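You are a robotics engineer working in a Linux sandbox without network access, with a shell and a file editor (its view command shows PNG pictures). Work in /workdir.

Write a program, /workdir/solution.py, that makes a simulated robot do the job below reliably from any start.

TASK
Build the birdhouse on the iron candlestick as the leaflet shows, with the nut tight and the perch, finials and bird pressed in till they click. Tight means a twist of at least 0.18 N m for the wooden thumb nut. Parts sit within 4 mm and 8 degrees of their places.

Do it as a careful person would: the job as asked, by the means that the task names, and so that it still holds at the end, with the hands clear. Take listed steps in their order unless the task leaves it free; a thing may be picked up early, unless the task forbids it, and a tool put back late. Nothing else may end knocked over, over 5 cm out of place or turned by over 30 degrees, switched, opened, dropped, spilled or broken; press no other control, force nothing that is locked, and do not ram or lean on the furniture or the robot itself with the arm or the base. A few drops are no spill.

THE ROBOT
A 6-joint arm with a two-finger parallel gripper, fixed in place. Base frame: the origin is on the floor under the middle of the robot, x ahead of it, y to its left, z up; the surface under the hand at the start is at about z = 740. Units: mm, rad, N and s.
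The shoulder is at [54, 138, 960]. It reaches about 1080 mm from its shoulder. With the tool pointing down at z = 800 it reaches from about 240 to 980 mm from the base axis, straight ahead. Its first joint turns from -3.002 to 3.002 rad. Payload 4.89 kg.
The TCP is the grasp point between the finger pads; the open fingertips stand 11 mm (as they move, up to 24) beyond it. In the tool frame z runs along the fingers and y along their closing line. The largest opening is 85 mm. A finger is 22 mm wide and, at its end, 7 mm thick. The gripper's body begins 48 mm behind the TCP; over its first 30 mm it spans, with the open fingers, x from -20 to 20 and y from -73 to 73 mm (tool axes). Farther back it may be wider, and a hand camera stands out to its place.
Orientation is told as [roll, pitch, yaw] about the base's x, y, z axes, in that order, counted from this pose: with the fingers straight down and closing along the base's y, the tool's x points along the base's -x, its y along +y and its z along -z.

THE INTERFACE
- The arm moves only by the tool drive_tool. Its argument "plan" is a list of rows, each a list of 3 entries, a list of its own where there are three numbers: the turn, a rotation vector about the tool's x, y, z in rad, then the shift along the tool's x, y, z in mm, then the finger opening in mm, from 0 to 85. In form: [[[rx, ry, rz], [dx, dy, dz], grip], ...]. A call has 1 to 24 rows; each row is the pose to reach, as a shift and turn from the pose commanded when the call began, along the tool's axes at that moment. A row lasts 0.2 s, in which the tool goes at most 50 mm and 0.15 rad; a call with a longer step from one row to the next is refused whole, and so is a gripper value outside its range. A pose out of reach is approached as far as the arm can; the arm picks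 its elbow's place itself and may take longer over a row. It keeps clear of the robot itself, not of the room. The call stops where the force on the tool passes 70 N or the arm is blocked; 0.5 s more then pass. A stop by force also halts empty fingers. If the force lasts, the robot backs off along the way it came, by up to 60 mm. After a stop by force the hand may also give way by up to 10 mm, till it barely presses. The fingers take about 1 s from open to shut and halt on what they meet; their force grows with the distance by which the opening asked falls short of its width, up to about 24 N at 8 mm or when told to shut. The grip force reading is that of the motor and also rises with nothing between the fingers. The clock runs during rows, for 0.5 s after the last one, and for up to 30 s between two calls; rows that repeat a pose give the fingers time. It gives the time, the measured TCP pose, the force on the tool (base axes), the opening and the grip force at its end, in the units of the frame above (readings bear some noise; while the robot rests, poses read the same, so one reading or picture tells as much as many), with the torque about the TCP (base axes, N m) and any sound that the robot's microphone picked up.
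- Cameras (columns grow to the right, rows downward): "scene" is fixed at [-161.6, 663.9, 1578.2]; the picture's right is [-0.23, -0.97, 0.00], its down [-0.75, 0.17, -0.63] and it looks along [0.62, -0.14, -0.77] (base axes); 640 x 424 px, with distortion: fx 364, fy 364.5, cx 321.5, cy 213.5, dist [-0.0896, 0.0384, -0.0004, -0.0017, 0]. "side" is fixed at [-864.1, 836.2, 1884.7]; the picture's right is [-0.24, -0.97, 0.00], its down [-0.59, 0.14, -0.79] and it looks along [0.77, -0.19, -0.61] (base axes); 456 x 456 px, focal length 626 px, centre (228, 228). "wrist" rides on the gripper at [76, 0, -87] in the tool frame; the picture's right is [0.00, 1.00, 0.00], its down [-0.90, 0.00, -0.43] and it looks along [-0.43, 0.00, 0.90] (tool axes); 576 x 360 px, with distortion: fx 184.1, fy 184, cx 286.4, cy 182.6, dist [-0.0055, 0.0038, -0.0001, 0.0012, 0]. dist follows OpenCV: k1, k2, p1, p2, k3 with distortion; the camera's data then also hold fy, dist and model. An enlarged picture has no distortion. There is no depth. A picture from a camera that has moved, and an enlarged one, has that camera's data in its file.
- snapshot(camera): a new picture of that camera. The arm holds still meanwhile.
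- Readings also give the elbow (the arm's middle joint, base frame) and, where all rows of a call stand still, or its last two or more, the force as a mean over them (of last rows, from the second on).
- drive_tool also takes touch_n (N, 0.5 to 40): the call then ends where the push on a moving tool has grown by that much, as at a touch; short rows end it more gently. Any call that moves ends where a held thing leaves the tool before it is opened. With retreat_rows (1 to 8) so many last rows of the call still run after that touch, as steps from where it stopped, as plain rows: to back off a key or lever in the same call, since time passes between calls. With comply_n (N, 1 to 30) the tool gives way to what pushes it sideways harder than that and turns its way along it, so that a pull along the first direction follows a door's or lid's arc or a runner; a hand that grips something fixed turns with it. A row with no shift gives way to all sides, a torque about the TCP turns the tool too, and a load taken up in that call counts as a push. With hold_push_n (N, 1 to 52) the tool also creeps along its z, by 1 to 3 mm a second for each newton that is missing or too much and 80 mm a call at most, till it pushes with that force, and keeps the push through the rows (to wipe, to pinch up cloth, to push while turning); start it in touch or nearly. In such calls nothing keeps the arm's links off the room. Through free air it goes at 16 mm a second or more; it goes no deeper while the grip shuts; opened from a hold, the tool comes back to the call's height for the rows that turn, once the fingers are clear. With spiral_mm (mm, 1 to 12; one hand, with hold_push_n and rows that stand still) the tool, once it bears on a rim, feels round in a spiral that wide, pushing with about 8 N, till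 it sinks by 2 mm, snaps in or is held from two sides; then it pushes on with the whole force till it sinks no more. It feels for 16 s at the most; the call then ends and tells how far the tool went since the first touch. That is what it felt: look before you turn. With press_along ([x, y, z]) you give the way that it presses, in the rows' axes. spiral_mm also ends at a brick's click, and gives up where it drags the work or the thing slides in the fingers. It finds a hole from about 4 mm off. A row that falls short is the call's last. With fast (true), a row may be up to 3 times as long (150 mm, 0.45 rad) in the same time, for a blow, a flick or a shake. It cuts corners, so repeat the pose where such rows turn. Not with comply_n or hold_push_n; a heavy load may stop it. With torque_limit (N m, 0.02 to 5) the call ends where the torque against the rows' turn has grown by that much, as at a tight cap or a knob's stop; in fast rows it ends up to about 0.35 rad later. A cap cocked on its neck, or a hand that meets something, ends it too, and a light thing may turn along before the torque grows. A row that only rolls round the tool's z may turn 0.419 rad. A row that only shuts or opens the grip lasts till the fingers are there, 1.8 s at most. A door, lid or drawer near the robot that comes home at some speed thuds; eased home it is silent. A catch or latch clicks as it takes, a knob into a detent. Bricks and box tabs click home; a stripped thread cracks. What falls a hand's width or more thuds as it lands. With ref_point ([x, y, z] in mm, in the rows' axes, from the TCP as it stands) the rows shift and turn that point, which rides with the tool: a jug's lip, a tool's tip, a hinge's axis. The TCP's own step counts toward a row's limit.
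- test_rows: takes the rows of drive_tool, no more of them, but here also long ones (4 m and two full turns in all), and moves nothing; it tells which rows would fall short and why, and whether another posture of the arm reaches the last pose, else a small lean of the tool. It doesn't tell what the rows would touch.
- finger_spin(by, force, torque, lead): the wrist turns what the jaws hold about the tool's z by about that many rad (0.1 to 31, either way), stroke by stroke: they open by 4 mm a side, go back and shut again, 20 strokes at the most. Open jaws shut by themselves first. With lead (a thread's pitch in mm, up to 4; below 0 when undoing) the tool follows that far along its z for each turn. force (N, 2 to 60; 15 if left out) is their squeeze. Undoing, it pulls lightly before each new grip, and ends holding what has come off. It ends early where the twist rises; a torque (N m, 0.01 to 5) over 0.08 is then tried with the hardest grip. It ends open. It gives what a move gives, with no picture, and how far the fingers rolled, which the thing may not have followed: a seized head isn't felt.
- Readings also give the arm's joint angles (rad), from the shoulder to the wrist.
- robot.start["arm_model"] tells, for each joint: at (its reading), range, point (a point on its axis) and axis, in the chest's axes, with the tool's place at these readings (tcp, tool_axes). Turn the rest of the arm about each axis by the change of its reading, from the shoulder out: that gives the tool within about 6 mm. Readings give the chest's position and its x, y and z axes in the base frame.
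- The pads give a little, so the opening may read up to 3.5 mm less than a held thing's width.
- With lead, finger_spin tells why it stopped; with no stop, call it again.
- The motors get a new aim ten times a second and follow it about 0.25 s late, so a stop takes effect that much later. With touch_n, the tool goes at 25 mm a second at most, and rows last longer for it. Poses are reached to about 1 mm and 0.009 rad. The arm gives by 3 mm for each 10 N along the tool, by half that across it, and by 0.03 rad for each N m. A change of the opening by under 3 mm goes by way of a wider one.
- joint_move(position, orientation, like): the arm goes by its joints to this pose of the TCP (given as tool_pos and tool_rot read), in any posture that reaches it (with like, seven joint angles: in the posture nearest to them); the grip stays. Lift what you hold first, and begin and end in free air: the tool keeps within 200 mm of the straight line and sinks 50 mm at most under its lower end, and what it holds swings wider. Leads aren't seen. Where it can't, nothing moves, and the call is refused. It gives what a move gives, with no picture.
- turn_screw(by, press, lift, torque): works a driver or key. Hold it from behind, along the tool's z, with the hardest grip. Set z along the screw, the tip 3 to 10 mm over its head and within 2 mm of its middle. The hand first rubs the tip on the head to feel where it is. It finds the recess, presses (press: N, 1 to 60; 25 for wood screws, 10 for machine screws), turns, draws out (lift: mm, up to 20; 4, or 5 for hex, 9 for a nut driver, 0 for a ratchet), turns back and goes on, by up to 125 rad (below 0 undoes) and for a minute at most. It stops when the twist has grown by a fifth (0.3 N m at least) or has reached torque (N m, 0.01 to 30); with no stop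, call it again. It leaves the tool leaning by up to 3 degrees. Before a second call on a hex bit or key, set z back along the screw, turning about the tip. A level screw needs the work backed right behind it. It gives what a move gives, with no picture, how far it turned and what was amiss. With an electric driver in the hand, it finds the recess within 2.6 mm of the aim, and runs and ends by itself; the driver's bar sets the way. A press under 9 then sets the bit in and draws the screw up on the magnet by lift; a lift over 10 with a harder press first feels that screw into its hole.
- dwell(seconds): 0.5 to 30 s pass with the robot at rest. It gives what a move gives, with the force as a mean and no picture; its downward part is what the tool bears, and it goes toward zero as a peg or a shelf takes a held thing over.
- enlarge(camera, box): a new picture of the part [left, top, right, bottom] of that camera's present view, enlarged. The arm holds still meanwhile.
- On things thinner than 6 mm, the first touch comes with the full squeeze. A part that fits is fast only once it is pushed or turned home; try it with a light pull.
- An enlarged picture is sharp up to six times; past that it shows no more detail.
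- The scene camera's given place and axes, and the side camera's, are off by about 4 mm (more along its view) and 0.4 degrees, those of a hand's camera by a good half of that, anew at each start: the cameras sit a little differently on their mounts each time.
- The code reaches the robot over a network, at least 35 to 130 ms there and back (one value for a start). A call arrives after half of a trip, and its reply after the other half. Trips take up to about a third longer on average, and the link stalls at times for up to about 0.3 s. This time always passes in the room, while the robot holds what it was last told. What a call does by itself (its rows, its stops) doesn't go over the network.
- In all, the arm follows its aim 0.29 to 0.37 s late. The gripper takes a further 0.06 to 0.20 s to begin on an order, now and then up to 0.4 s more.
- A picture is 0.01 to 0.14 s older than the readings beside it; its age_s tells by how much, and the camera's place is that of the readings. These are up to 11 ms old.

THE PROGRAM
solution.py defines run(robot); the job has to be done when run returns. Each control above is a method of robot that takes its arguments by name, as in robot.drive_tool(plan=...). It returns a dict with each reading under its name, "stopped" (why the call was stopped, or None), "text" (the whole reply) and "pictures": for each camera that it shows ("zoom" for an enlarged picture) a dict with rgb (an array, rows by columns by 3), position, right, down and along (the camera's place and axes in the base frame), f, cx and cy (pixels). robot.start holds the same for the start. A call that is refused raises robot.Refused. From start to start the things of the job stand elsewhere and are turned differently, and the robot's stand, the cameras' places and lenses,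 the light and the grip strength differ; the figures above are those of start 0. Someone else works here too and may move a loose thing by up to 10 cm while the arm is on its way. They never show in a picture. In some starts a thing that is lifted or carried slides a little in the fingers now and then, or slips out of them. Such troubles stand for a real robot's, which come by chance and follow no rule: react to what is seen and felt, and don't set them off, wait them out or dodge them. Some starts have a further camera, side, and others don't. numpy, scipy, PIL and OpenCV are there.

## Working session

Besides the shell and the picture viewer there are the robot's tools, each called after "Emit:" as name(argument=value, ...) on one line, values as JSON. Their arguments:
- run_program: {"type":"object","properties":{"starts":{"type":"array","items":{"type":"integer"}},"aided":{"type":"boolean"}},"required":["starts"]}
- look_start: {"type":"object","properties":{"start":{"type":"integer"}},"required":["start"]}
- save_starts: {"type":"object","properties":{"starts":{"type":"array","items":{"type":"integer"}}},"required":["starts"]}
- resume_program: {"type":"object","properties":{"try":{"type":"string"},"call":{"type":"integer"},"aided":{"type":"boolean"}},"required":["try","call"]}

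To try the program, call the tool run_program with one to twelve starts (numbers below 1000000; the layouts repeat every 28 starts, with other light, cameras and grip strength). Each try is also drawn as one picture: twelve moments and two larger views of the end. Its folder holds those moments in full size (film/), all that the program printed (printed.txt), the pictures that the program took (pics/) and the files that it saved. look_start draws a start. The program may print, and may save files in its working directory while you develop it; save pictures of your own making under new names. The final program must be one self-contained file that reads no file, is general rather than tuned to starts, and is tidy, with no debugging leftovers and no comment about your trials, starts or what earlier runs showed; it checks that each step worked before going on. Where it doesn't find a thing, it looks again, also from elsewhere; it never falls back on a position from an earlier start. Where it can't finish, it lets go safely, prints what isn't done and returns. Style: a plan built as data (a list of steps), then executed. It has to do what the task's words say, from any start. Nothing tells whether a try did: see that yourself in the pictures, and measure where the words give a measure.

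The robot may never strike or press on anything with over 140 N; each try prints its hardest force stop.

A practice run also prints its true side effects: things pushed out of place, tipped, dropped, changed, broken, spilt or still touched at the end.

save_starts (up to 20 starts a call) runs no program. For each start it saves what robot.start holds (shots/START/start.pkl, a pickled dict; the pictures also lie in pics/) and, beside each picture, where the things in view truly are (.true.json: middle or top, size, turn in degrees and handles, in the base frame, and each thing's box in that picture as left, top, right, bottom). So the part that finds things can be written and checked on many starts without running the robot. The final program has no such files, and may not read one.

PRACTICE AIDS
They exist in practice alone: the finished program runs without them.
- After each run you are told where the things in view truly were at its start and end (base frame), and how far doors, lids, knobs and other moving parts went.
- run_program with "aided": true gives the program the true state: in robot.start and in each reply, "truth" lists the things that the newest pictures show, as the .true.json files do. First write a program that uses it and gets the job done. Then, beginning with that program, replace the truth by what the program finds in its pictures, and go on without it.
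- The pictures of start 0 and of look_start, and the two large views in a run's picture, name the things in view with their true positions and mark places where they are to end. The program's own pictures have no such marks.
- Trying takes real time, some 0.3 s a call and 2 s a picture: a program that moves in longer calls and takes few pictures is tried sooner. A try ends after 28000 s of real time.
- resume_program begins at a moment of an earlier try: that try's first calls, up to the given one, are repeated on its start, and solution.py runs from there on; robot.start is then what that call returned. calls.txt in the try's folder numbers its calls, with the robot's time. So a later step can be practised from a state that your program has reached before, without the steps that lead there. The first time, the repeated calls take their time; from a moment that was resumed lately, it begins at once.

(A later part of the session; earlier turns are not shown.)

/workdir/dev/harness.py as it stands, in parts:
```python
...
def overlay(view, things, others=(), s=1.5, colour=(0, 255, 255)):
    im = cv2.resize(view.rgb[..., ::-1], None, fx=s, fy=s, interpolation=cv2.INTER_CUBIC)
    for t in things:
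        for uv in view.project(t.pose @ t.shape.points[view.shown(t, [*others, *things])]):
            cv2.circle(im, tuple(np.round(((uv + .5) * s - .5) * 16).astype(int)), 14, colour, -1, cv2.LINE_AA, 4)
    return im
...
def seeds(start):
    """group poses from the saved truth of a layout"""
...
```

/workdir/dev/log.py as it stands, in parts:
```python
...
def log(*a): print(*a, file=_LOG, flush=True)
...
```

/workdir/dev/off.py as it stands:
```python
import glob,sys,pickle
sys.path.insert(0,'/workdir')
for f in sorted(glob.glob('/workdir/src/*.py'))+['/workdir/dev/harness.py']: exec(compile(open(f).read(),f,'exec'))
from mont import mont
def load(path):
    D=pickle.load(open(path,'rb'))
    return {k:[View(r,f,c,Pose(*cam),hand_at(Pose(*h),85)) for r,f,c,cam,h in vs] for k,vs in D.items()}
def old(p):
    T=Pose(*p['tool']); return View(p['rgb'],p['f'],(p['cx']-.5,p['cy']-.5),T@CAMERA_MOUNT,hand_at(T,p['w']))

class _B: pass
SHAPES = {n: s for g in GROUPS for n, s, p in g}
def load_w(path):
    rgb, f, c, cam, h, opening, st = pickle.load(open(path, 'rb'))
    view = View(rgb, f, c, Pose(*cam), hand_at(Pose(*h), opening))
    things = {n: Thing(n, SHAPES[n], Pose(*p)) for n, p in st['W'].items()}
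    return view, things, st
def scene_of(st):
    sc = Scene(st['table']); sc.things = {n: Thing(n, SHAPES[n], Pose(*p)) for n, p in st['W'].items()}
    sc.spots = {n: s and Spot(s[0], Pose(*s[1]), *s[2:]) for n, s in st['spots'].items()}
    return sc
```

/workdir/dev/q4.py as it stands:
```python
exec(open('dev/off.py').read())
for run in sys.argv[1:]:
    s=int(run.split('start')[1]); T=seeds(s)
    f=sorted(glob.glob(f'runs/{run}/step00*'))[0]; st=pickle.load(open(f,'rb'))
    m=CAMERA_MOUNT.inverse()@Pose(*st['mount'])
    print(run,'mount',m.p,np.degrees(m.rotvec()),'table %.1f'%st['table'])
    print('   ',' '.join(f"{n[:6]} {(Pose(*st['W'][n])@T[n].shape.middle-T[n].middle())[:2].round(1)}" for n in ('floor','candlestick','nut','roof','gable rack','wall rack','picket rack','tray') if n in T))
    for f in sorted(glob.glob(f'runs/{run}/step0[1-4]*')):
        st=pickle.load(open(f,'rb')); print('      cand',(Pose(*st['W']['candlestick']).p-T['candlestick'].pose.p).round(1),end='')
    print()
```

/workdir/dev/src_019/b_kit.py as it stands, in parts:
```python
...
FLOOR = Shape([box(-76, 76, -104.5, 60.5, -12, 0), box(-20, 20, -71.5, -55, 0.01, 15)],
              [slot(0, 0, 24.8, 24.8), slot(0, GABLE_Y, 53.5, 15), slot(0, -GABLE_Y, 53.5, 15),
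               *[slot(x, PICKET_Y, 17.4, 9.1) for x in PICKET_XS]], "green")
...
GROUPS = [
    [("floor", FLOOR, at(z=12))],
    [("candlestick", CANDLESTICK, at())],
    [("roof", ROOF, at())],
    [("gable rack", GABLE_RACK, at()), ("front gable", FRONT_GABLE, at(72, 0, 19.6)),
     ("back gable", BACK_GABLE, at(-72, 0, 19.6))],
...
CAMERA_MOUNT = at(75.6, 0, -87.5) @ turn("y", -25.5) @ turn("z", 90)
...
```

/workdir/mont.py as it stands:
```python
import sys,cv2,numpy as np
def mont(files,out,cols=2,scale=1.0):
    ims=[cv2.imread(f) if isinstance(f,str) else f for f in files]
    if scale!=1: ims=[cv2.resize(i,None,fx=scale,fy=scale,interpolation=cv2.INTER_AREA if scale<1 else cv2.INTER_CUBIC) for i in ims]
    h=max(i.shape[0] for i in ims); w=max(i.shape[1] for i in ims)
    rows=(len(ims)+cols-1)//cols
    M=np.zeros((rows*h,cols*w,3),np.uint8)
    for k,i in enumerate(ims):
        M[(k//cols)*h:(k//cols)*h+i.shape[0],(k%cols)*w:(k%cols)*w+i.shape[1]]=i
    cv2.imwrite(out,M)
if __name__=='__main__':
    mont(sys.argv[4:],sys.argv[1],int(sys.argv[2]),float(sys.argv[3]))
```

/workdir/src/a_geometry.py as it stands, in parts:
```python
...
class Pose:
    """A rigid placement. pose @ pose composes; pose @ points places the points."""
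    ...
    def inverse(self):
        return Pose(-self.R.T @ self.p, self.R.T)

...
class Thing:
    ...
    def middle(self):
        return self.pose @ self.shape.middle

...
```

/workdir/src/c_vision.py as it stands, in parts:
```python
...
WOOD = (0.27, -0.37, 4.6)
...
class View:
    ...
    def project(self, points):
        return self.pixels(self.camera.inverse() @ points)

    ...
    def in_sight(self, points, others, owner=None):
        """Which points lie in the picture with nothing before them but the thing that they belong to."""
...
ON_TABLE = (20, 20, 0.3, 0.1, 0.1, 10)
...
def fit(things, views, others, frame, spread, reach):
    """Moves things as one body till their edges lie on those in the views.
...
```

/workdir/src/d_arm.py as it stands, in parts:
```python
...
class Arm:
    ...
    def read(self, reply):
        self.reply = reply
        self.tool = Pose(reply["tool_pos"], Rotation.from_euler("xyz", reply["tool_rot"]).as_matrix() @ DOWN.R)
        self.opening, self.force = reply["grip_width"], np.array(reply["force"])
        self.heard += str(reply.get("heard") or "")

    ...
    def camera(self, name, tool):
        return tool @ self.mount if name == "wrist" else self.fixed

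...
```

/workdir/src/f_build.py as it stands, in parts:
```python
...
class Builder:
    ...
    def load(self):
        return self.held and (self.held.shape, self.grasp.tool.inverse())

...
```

View /workdir/runs/019_start1/film.png

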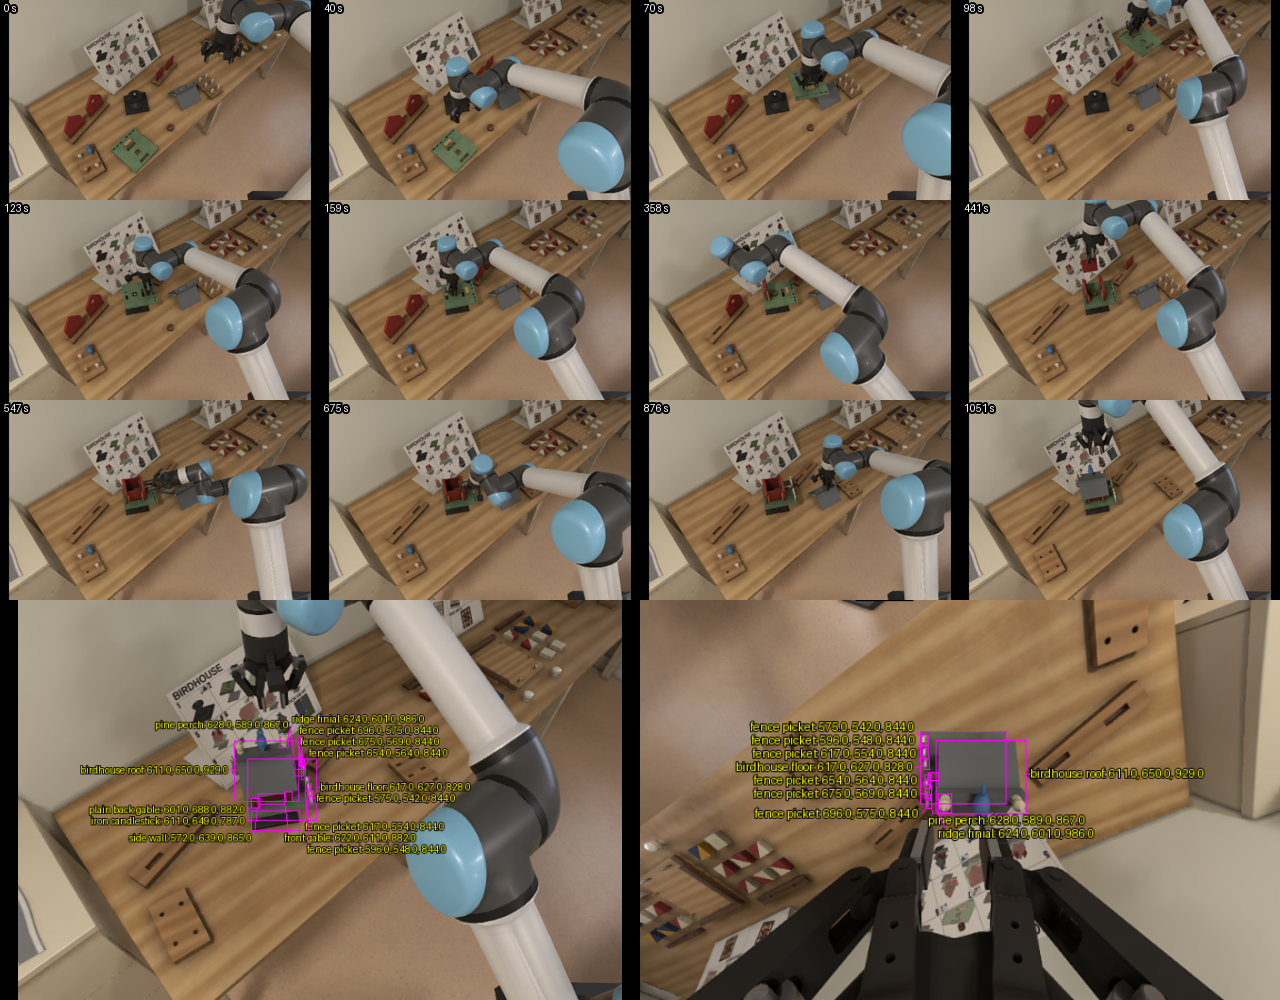

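```bash
cd /workdir && python3 dev/q4.py 022_start3 022_start5 022_start6 019_start8 019_start5 019_start1 019_start2 019_start9; cat dev/q7.py; ls shots; ls shots/5/pics; python3 -c "
import json;print(json.dumps(json.load(open('shots/5/pics/000_wrist.json'))));print(json.dumps(json.load(open('shots/5/pics/000_scene.json'))))"
```

```text
022_start3 mount [ 0.52  2.76 -1.64] [-0.09 -0.01 -0.23] table 740.0
    floor [-0.1 -0.5] candle [-0.   0.5] nut [-0.2  0.1] roof [ 0.1 -0.5] gable  [-0.6  0.1] wall r [-0.1 -0.3] picket [ 0.1 -0.6] tray [-1.2  0.2]

022_start5 mount [ 0.48  1.16 -3.23] [ 0.35 -0.07  0.04] table 740.2
    floor [-0.1 -0.6] candle [3.6 2.6] nut [-0.  -1.6] roof [-1.2 -1.1] gable  [-0.5 -1.9] wall r [3.  1.3] picket [1.7 3.5] tray [0.9 6.6]

022_start6 mount [ 0.18  1.16 -3.57] [-0.1   0.08 -0.02] table 739.8
    floor [-0.1  0.1] candle [ 0.2 -0.3] nut [-0.7  0.1] roof [ 0. -0.] gable  [-0.9 -0.5] wall r [-0.9 -0.4] picket [-0.1 -0.3] tray [-0.7 -1. ]

019_start8 mount [-2.52 -0.23 -1.24] [-0.3   0.17 -0.05] table 741.4
    floor [-0.2 -0.6] candle [0.7 4.9] nut [1.5 2.3] roof [2.2 3.5] gable  [-1.9  4.9] wall r [2.4 5.1] picket [2.3 3.9] tray [-2.  2.]
      cand [-0.   0.   0.8]
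019_start5 mount [ 1.64 -1.14 -3.02] [-0.   -0.31  0.22] table 738.9
    floor [-0.5 -0.7] candle [ 2.1 -0.4] nut [1.6 0.6] roof [ 0.2 -1.7] gable  [2.6 0.3] wall r [5.9 0.7] picket [3.8 2.3] tray [2.1 2.9]
      cand [-0.   0.2 -1.7]
019_start1 mount [ 0.91  1.19 -2.48] [-0.23 -0.04  0.02] table 740.5
    floor [ 0.4 -0.2] candle [ 0.6 -0.7] nut [ 0.5 -1.3] roof [0.5 0.1] gable  [-0.5 -0.2] wall r [ 0.  -0.4] picket [ 0.7 -0.4] tray [-0.6 -0.7]
      cand [ 0.1 -0.5 -0. ]      cand [ 0.8 -0.6  0.3]      cand [-0.3 -0.4 -0.1]      cand [ 0.7 -1.4  0.2]
019_start2 mount [-0.32  0.15  0.29] [ 0.16  0.09 -0.12] table 740.3
    floor [-0.   0.2] candle [1.  0.2] nut [ 0.6 -0.2] roof [0.2 0.2] gable  [ 0.4 -0. ] wall r [ 0.  -0.2] picket [ 1.  -0.2] tray [-0.9 -0.3]
      cand [ 0.2 -0.5 -0.3]      cand [ 0.2 -0.3 -0.2]      cand [ 0.1 -0.2 -0.6]      cand [ 0.3 -0.  -0.3]
exec(open('dev/off.py').read())
view,_,st=load_w(sorted(glob.glob('runs/022_start7/w*.pkl'))[0])
_,T,_=load_w(sorted(glob.glob('runs/022_start7/w*.pkl'))[1])
b=Builder.__new__(Builder); b.scene=Scene(740.); b.scene.things=T; b.held=b.lost=None; b.bearing=st['bearing']
S=seeds(7)
for gi in (4,6):
    g=[Thing(n,s,at(z=740)@p) for n,s,p in GROUPS[gi]]
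    true=S[g[0].name].pose@g[0].pose.inverse()
    sc,m=b.match(g,[view],ROUGHLY_ON_TABLE,5,true); print(g[0].name,'true',sc,b.scene.space(g,m,5))
    for m in guesses(view,g,b.scene.others(),(b.table_point(800),520)):
        sc,m2=b.match(g,[view],ROUGHLY_ON_TABLE,5,m); print('  ',m2@g[0].pose,'%.2f'%sc,b.scene.space(g,m2,5))
im=overlay(view,list(T.values()),s=1)
lk=(np.dstack([view.likeness(c,T.values()) for c in ('wood','white','red')])*255).astype(np.uint8)
cv2.imwrite('pics/m.png',cv2.resize(np.vstack([im[::-1,::-1],lk[::-1,::-1]]),None,fx=.7,fy=.7))
0
1
10
11
12
13
2
3
4
5
6
7
8
9
000_scene.json
000_scene.png
000_scene.true.json
000_side.json
000_side.png
000_side.true.json
000_wrist.json
000_wrist.png
000_wrist.true.json
{"position": [-102.8, 573.5, 1188.7], "right": [-0.0001, 1.0, -0.0009], "down": [0.9026, 0.0004, 0.4306], "along": [0.4306, -0.0008, -0.9026], "f": 184.1, "cx": 286.4, "cy": 182.6, "fy": 184.0, "dist": [-0.0055, 0.0038, -0.0001, 0.0012, 0], "model": "radial", "age_s": 0.131}
{"position": [718.3, -530.2, 1567.5], "right": [0.9744, 0.2247, 0.0], "down": [0.1189, -0.5156, -0.8486], "along": [-0.1906, 0.8269, -0.5291], "f": 517.6, "cx": 321.5, "cy": 213.5, "fy": 518.3, "dist": [-0.0896, 0.0384, -0.0004, -0.0017, 0], "model": "radial", "age_s": 0.134}Traceback (most recent call last):
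  File "/workdir/dev/q4.py", line 4, in <module>
    f=sorted(glob.glob(f'runs/{run}/step00*'))[0]; st=pickle.load(open(f,'rb'))
      ~~~~~~~~~~~~~~~~~~~~~~~~~~~~~~~~~~~~~~~~^^^
IndexError: list index out of range
```

```bash
cd /workdir && cat > dev/q8.py <<'E'
exec(open('dev/off.py').read())
run=sys.argv[1]; s=int(run.split('start')[1]); S=seeds(s)
fs=sorted(glob.glob(f'runs/{run}/w*.pkl'))
st=pickle.load(open(sorted(glob.glob(f'runs/{run}/step00*'))[0],'rb'))
corr=CAMERA_MOUNT.inverse()@Pose(*st['mount'])
floor=Thing('floor',FLOOR,Pose(*st['W']['floor']))
ims=[]
for f in fs[1:5]:
    v,T,_=load_w(f); v.camera=v.camera@corr
    m,q=fit([floor],[v],[],floor.pose,(3,3,3,2,2,2),1.5)
    print(f,q,floor.pose.inverse()@m@floor.pose, v.focal)
    ims.append(overlay(v,[floor],s=1.3))
cv2.imwrite('pics/m.png',np.vstack([np.hstack(ims[:2]),np.hstack(ims[2:])]))
E
python3 dev/q8.py 022_start5; python3 dev/q8.py 022_start6 ; python3 dev/q8.py 022_start3; python3 dev/q8.py 019_start8;  python3 dev/q8.py 022_start5 >/dev/null; ls runs/022_start5/pics | head -30; cat runs/022_start5/calls.txt | head -32
```

```text
runs/022_start5/w0014.pkl 0.633442836695197 <[ 0.12 -0.61  0.16] [ 0.03 -0.04  0.01]> 336.6
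runs/022_start5/w0018.pkl 0.7613377288343178 <[-0.12 -0.23 -0.23] [ 0.1  -0.04  0.07]> 419.0
runs/022_start5/w0022.pkl 0.7461409965362702 <[ 0.12 -0.42 -0.37] [-0.01 -0.17  0.01]> 333.8
runs/022_start5/w0027.pkl 0.6777478062085605 <[-0.3  -0.12  0.23] [ 0.31 -0.03 -0.04]> 394.4
runs/022_start6/w0014.pkl 0.7700989830297911 <[ 0.12 -0.13 -0.14] [ 0.01  0.1  -0.02]> 335.8
runs/022_start6/w0018.pkl 0.7699113568751086 <[-0.08 -0.04  0.06] [ 0.02  0.02 -0.  ]> 428.3
runs/022_start6/w0022.pkl 0.789097224844518 <[-0.16  0.15 -0.23] [-0.08  0.09 -0.  ]> 340.6
runs/022_start6/w0026.pkl 0.7966986695291591 <[ 0.05 -0.12 -0.3 ] [-0.06  0.04  0.02]> 455.6
runs/022_start3/w0014.pkl 0.7977165888242564 <[-0.17  0.08  0.3 ] [-0.07  0.03  0.02]> 336.1
runs/022_start3/w0018.pkl 0.7714273882014823 <[ 0.24 -0.26  0.38] [ 0.13 -0.1  -0.06]> 404.3
runs/022_start3/w0022.pkl 0.7709654763723649 <[-0.24  0.08 -0.08] [0.05 0.11 0.  ]> 322.4
runs/022_start3/w0026.pkl 0.7594736620714965 <[ 0.05 -0.01  0.03] [ 0.04 -0.05 -0.01]> 384.8
runs/019_start8/w0013.pkl 0.7226813452788905 <[0.27 0.06 0.95] [-0.45 -0.51  0.14]> 335.8
runs/019_start8/w0017.pkl 0.8006117626928387 <[ 0.14 -0.   -0.05] [0.06 0.04 0.02]> 437.1
runs/019_start8/w0021.pkl 0.7488304069811529 <[ 0.03 -0.05 -0.19] [-0.07  0.01 -0.02]> 348.9
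runs/019_start8/w0025.pkl 0.710020192693959 <[-0.    0.01 -0.03] [ 0.2  -0.27 -0.04]> 452.1
000_scene.json
000_scene.png
000_side.json
000_side.png
000_wrist.json
000_wrist.png
005_zoom.json
005_zoom.png
006_zoom.json
006_zoom.png
007_zoom.json
007_zoom.png
008_zoom.json
008_zoom.png
009_zoom.json
009_zoom.png
010_zoom.json
010_zoom.png
011_zoom.json
011_zoom.png
017_zoom.json
017_zoom.png
022_zoom.json
022_zoom.png
027_zoom.json
027_zoom.png
033_zoom.json
033_zoom.png
034_zoom.json
034_zoom.png
1 2.1 s drive_tool
2 6.2 s drive_tool
3 7.3 s dwell
4 7.4 s enlarge
5 7.4 s enlarge
6 7.5 s enlarge
7 7.6 s enlarge
8 7.7 s enlarge
9 7.7 s enlarge
10 27.1 s enlarge
11 30.4 s drive_tool
12 34.1 s drive_tool
13 35.2 s dwell
14 35.2 s enlarge
15 39.0 s drive_tool
16 39.9 s drive_tool
17 41.0 s dwell
18 41.0 s enlarge
19 43.6 s drive_tool
20 44.5 s drive_tool
21 45.6 s dwell
22 45.6 s enlarge
23 46.8 s drive_tool
24 49.7 s drive_tool
25 50.8 s drive_tool
26 51.9 s dwell
27 51.9 s enlarge
28 52.0 s enlarge
29 55.3 s drive_tool
30 60.8 s drive_tool
31 66.3 s drive_tool
32 67.4 s drive_tool
```

View /workdir/pics/m.png

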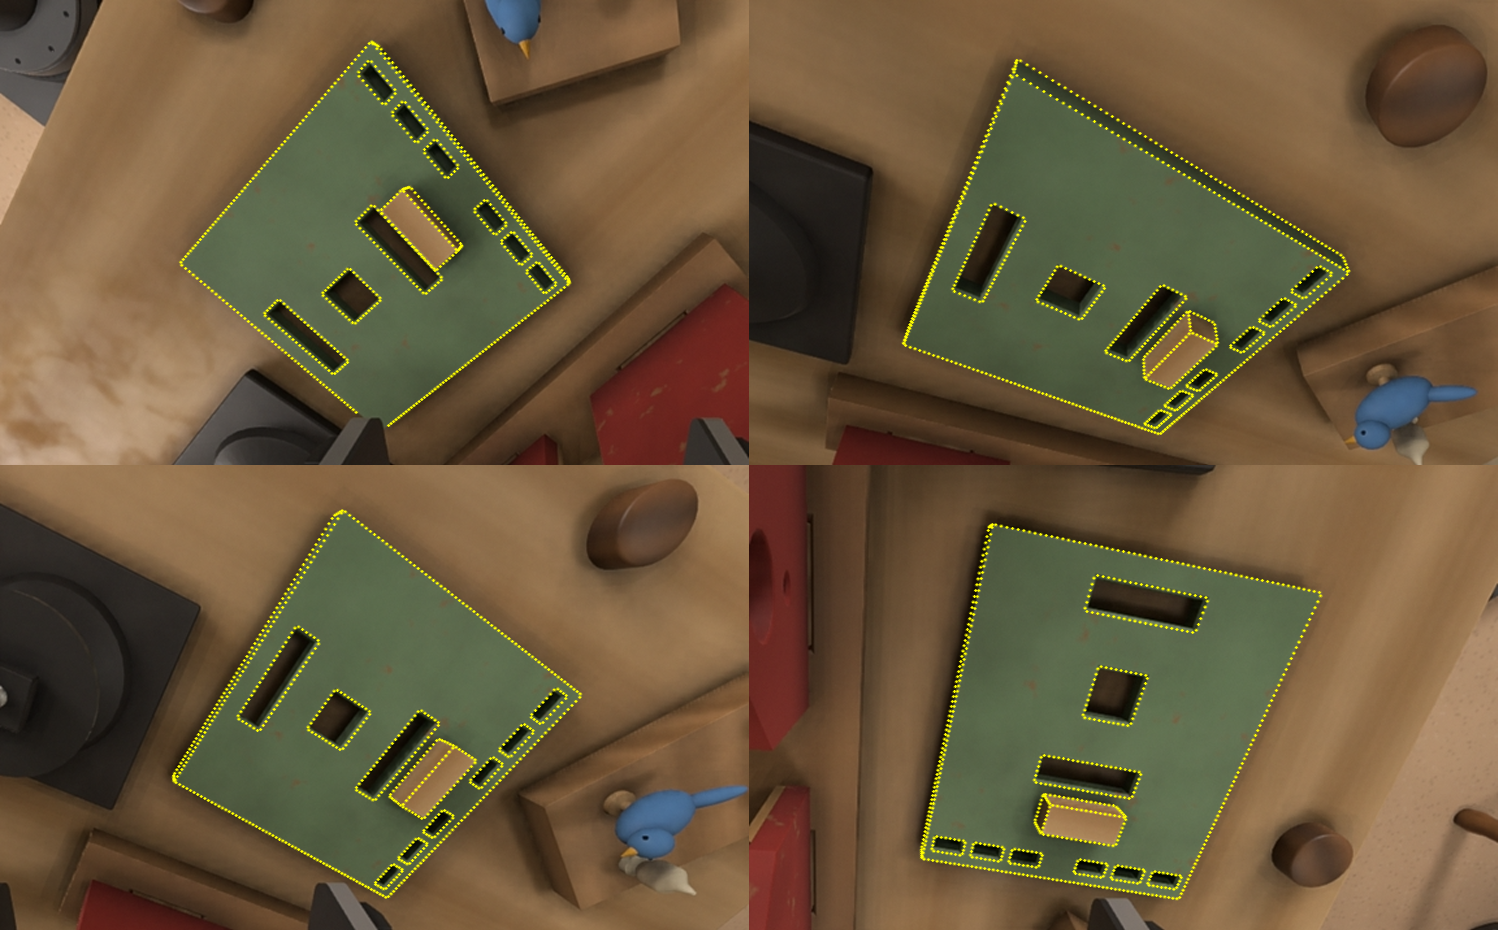

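```bash
cd /workdir && cat > dev/q9.py <<'E'
exec(open('dev/off.py').read())
for run in sys.argv[1:]:
    s=int(run.split('start')[1]); S=seeds(s)
    fs=sorted(glob.glob(f'runs/{run}/w*.pkl'))
    st=pickle.load(open(sorted(glob.glob(f'runs/{run}/step00*'))[0],'rb'))
    corr=CAMERA_MOUNT.inverse()@Pose(*st['mount'])
    v,_,_=load_w(fs[0]); raw=v.camera; v.camera=v.camera@corr
    kit=list(S.values())
    m,q=fit(kit,[v],[],v.camera,(.5,.5,.5,.6,.6,.6),10)
    print(run,'corr',corr,'\n  extra',v.camera.inverse()@m.inverse()@v.camera,q)
    im=overlay(v,kit,s=1)
    v.camera=m.inverse()@v.camera
    for g in GROUPS:
        if g[0][0] in S:
            th=[S[n] for n,_,_ in g]; m,q=fit(th,[v],[t for t in kit if t not in th],th[0].pose,ON_TABLE,5); print('   ',g[0][0],(m@th[0].middle()-th[0].middle()).round(1),'%.2f'%q,end=';')
    print()
    cv2.imwrite(f'pics/m{s}.png',im[::-1,::-1])
E
python3 dev/q9.py 022_start5 022_start6 022_start3 019_start8 019_start5; python3 dev/q9.py 022_start5 > /dev/null; cat runs/022_start5/pics/00[5-9]_zoom.json; cat runs/022_start5/pics/000_wrist.json
```

```text
022_start5 corr <[ 0.48  1.16 -3.23] [ 0.35 -0.07  0.04]> 
  extra <[ 0.15 -0.64 -0.18] [-0.17  0.02 -0.12]> 0.65962034944094
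    floor [ 0.1 -0.  -0. ] 0.72;    candlestick [ 0.8  0.4 -0.1] 0.66;    roof [-0.1  0.2 -0. ] 0.70;    gable rack [-0.2  0.  -0. ] 0.71;    wall rack [-0.1 -0.5  0. ] 0.63;    picket rack [ 0.5 -0.1 -0. ] 0.72;    tray [-0.3  0.8 -0.1] 0.61;    nut [ 0.2 -0.8  0. ] 0.79;
022_start6 corr <[ 0.18  1.16 -3.57] [-0.1   0.08 -0.02]> 
  extra <[ 0.17 -0.32 -0.2 ] [-0.11 -0.03  0.06]> 0.7281007484794565
    floor [-0.2  0.3 -0. ] 0.83;    candlestick [ 0.6  0.1 -0.1] 0.64;    roof [ 0.2  0.3 -0. ] 0.66;    gable rack [ 0.1  0.3 -0. ] 0.74;    wall rack [-0.4 -0.1 -0.1] 0.77;    picket rack [-0.1 -0.1  0. ] 0.79;    tray [ 0.  -0.2 -0. ] 0.72;    nut [-0.6  0.5 -0. ] 0.87;
022_start3 corr <[ 0.52  2.76 -1.64] [-0.09 -0.01 -0.23]> 
  extra <[ 0.74 -0.03  0.49] [-0.04 -0.07  0.03]> 0.7698073340916352
    floor [-0.1 -0.6  0. ] 0.72;    candlestick [ 0.3  0.7 -0.1] 0.74;    roof [ 0.1 -0.  -0. ] 0.86;    gable rack [ 0.1  0.2 -0.2] 0.85;    wall rack [-0.  -0.1 -0.1] 0.87;    picket rack [-0.  -0.1 -0.1] 0.78;    tray [-0.2  0.4  0. ] 0.70;    nut [-0.   0.8  0. ] 0.84;
019_start8 corr <[-2.52 -0.23 -1.24] [-0.3   0.17 -0.05]> 
  extra <[0.7  0.14 1.38] [ 0.33 -0.28  0.23]> 0.7424263880382823
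    floor [-0.  -0.2 -0. ] 0.69;    candlestick [ 0.3  0.2 -0.1] 0.70;    roof [ 0.7 -0.  -0.1] 0.64;    gable rack [-0.2  0.6  0.1] 0.84;    wall rack [-0.   0.1 -0.1] 0.83;    picket rack [-0.1 -0.   0. ] 0.78;    tray [-0.   0.2 -0.1] 0.69;    nut [-0.  -0.5 -0. ] 0.82;
019_start5 corr <[ 1.64 -1.14 -3.02] [-0.   -0.31  0.22]> 
  extra <[-0.2  -0.1  -0.31] [-0.04  0.22 -0.36]> 0.6574325236684183
    floor [ 0.1 -0.2 -0. ] 0.71;    candlestick [ 0.7  0.4 -0.1] 0.66;    roof [-0.3  0.2  0. ] 0.71;    gable rack [-0.3  0.3 -0.1] 0.72;    wall rack [ 0.1 -0.4  0. ] 0.63;    picket rack [ 0.2 -0.1 -0. ] 0.71;    tray [-0.2  0.5 -0.1] 0.59;    nut [ 0.3 -1.   0. ] 0.77;
{"position": [236.1, 377.0, 1310.0], "right": [-0.9035, 0.4285, -0.0006], "down": [0.3004, 0.6346, 0.7121], "along": [0.3055, 0.6432, -0.7021], "f": 545.8, "cx": 851.1, "cy": 542.7, "age_s": 0.131}{"position": [236.1, 377.0, 1310.0], "right": [-0.9035, 0.4285, -0.0006], "down": [0.3005, 0.6346, 0.7121], "along": [0.3055, 0.6432, -0.7021], "f": 547.4, "cx": 853.2, "cy": 186.8, "age_s": 0.112}{"position": [236.1, 377.0, 1310.0], "right": [-0.9035, 0.4285, -0.0006], "down": [0.3005, 0.6346, 0.7121], "along": [0.3055, 0.6432, -0.7021], "f": 548.1, "cx": 283.9, "cy": 544.9, "age_s": 0.115}{"position": [236.1, 377.0, 1310.0], "right": [-0.9035, 0.4285, -0.0006], "down": [0.3005, 0.6346, 0.7121], "along": [0.3055, 0.6432, -0.7021], "f": 547.8, "cx": 283.7, "cy": 186.9, "age_s": 0.118}{"position": [236.1, 377.0, 1310.0], "right": [-0.9035, 0.4285, -0.0006], "down": [0.3004, 0.6346, 0.7121], "along": [0.3055, 0.6432, -0.7021], "f": 545.8, "cx": -279.1, "cy": 541.3, "age_s": 0.122}{"position": [-102.8, 573.5, 1188.7], "right": [-0.0001, 1.0, -0.0009], "down": [0.9026, 0.0004, 0.4306], "along": [0.4306, -0.0008, -0.9026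], "f": 184.1, "cx": 286.4, "cy": 182.6, "fy": 184.0, "dist": [-0.0055, 0.0038, -0.0001, 0.0012, 0], "model": "radial", "age_s": 0.131}
```

View /workdir/pics/m5.png

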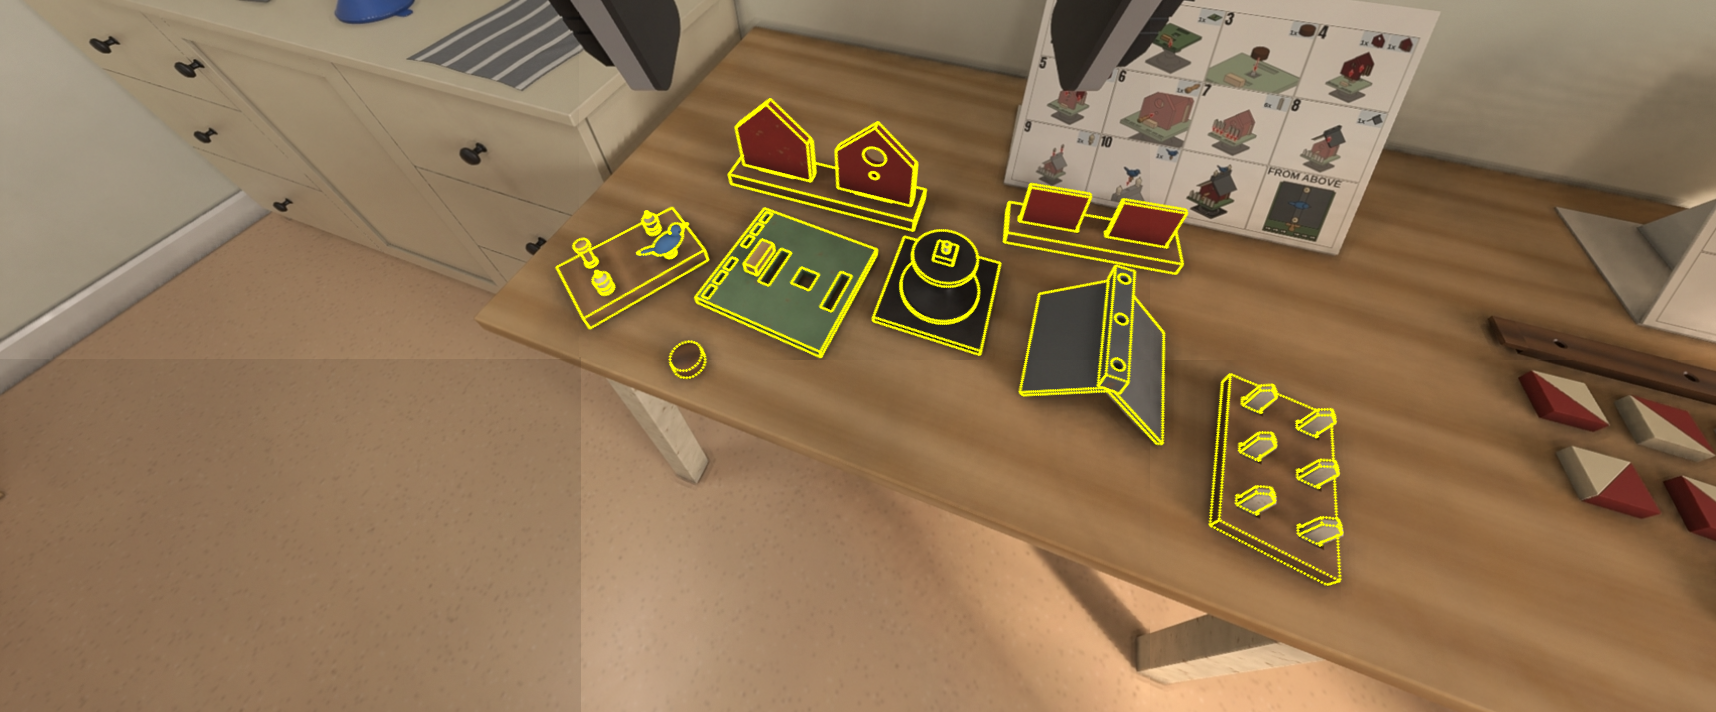

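```bash
cd /workdir && cat > dev/q10.py <<'E'
exec(open('dev/off.py').read())
import os
for run in sorted(glob.glob('runs/01[6-9]*')+glob.glob('runs/022*')):
    fs=sorted(glob.glob(f'{run}/w*.pkl'))
    if not fs: continue
    try: v,_,st=load_w(fs[0])
    except Exception as e: continue
    if v.rgb.shape[1]<1000: continue
    s=int(run.split('start')[1]); S=seeds(s)
    red, green, blue = np.moveaxis(np.log(v.smooth + 6), 2, 0)
    t=np.stack([red - green, blue - green, (red + green + blue) / 3], axis=2)
    ref=(t-v.tones)[0,0]
    area=np.array([x.middle()[:2] for x in S.values()])
    P=np.random.default_rng(0).dirichlet(np.full(len(area),.1),3000)@area; P=np.c_[P,np.full(len(P),740)]
    P=P[v.in_sight(P,list(S.values()))]; px=v.project(P).round().astype(int); w=t[px[:,1],px[:,0]]
    mid=t[t.shape[0]//4:t.shape[0]*3//4, t.shape[1]//3:t.shape[1]*2//3].reshape(-1,3)
    print(run[5:],'ref',ref,'true',np.median(w,0),'sd',(np.percentile(w,84,0)-np.percentile(w,16,0))/2,'middle',np.median(mid[(abs(mid - WOOD) < (0.2, 0.25, 0.8)).all(1)],0))
E
python3 dev/q10.py
```

```text
018_start1 ref [ 0.25 -0.35  4.7 ] true [ 0.26 -0.38  4.73] sd [0.02 0.03 0.12] middle [ 0.26 -0.37  4.72]
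018_start2 ref [ 0.27 -0.36  4.79] true [ 0.29 -0.41  4.51] sd [0.03 0.04 0.14] middle [ 0.29 -0.41  4.59]
018_start3 ref [ 0.25 -0.37  4.85] true [ 0.26 -0.38  4.86] sd [0.02 0.03 0.12] middle [ 0.26 -0.38  4.83]
019_start1 ref [ 0.25 -0.35  4.7 ] true [ 0.26 -0.38  4.73] sd [0.02 0.03 0.12] middle [ 0.26 -0.37  4.72]
019_start2 ref [ 0.27 -0.36  4.79] true [ 0.29 -0.41  4.52] sd [0.03 0.04 0.13] middle [ 0.29 -0.41  4.58]
019_start3 ref [ 0.25 -0.37  4.85] true [ 0.26 -0.38  4.85] sd [0.02 0.03 0.12] middle [ 0.26 -0.38  4.83]
019_start5 ref [ 0.25 -0.33  4.74] true [ 0.27 -0.4   4.38] sd [0.03 0.04 0.26] middle [ 0.26 -0.38  4.68]
019_start6 ref [ 0.25 -0.33  4.71] true [ 0.28 -0.4   4.38] sd [0.02 0.03 0.16] middle [ 0.28 -0.39  4.51]
019_start7 ref [ 0.27 -0.36  4.79] true [ 0.33 -0.46  4.52] sd [0.04 0.04 0.13] middle [ 0.31 -0.44  4.57]
019_start8 ref [ 0.2  -0.32  4.7 ] true [ 0.2  -0.33  4.59] sd [0.02 0.03 0.26] middle [ 0.2  -0.32  4.79]
019_start9 ref [ 0.25 -0.38  5.  ] true [ 0.27 -0.41  4.86] sd [0.02 0.03 0.22] middle [ 0.26 -0.41  4.9 ]
022_start3 ref [ 0.25 -0.37  4.85] true [ 0.26 -0.38  4.85] sd [0.02 0.03 0.12] middle [ 0.26 -0.38  4.83]
022_start5 ref [ 0.25 -0.33  4.74] true [ 0.27 -0.39  4.39] sd [0.03 0.03 0.25] middle [ 0.26 -0.38  4.68]
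022_start6 ref [ 0.25 -0.34  4.72] true [ 0.28 -0.4   4.39] sd [0.02 0.03 0.17] middle [ 0.28 -0.39  4.51]
022_start7 ref [ 0.27 -0.36  4.79] true [ 0.33 -0.46  4.52] sd [0.04 0.04 0.13] middle [ 0.31 -0.44  4.57]
```

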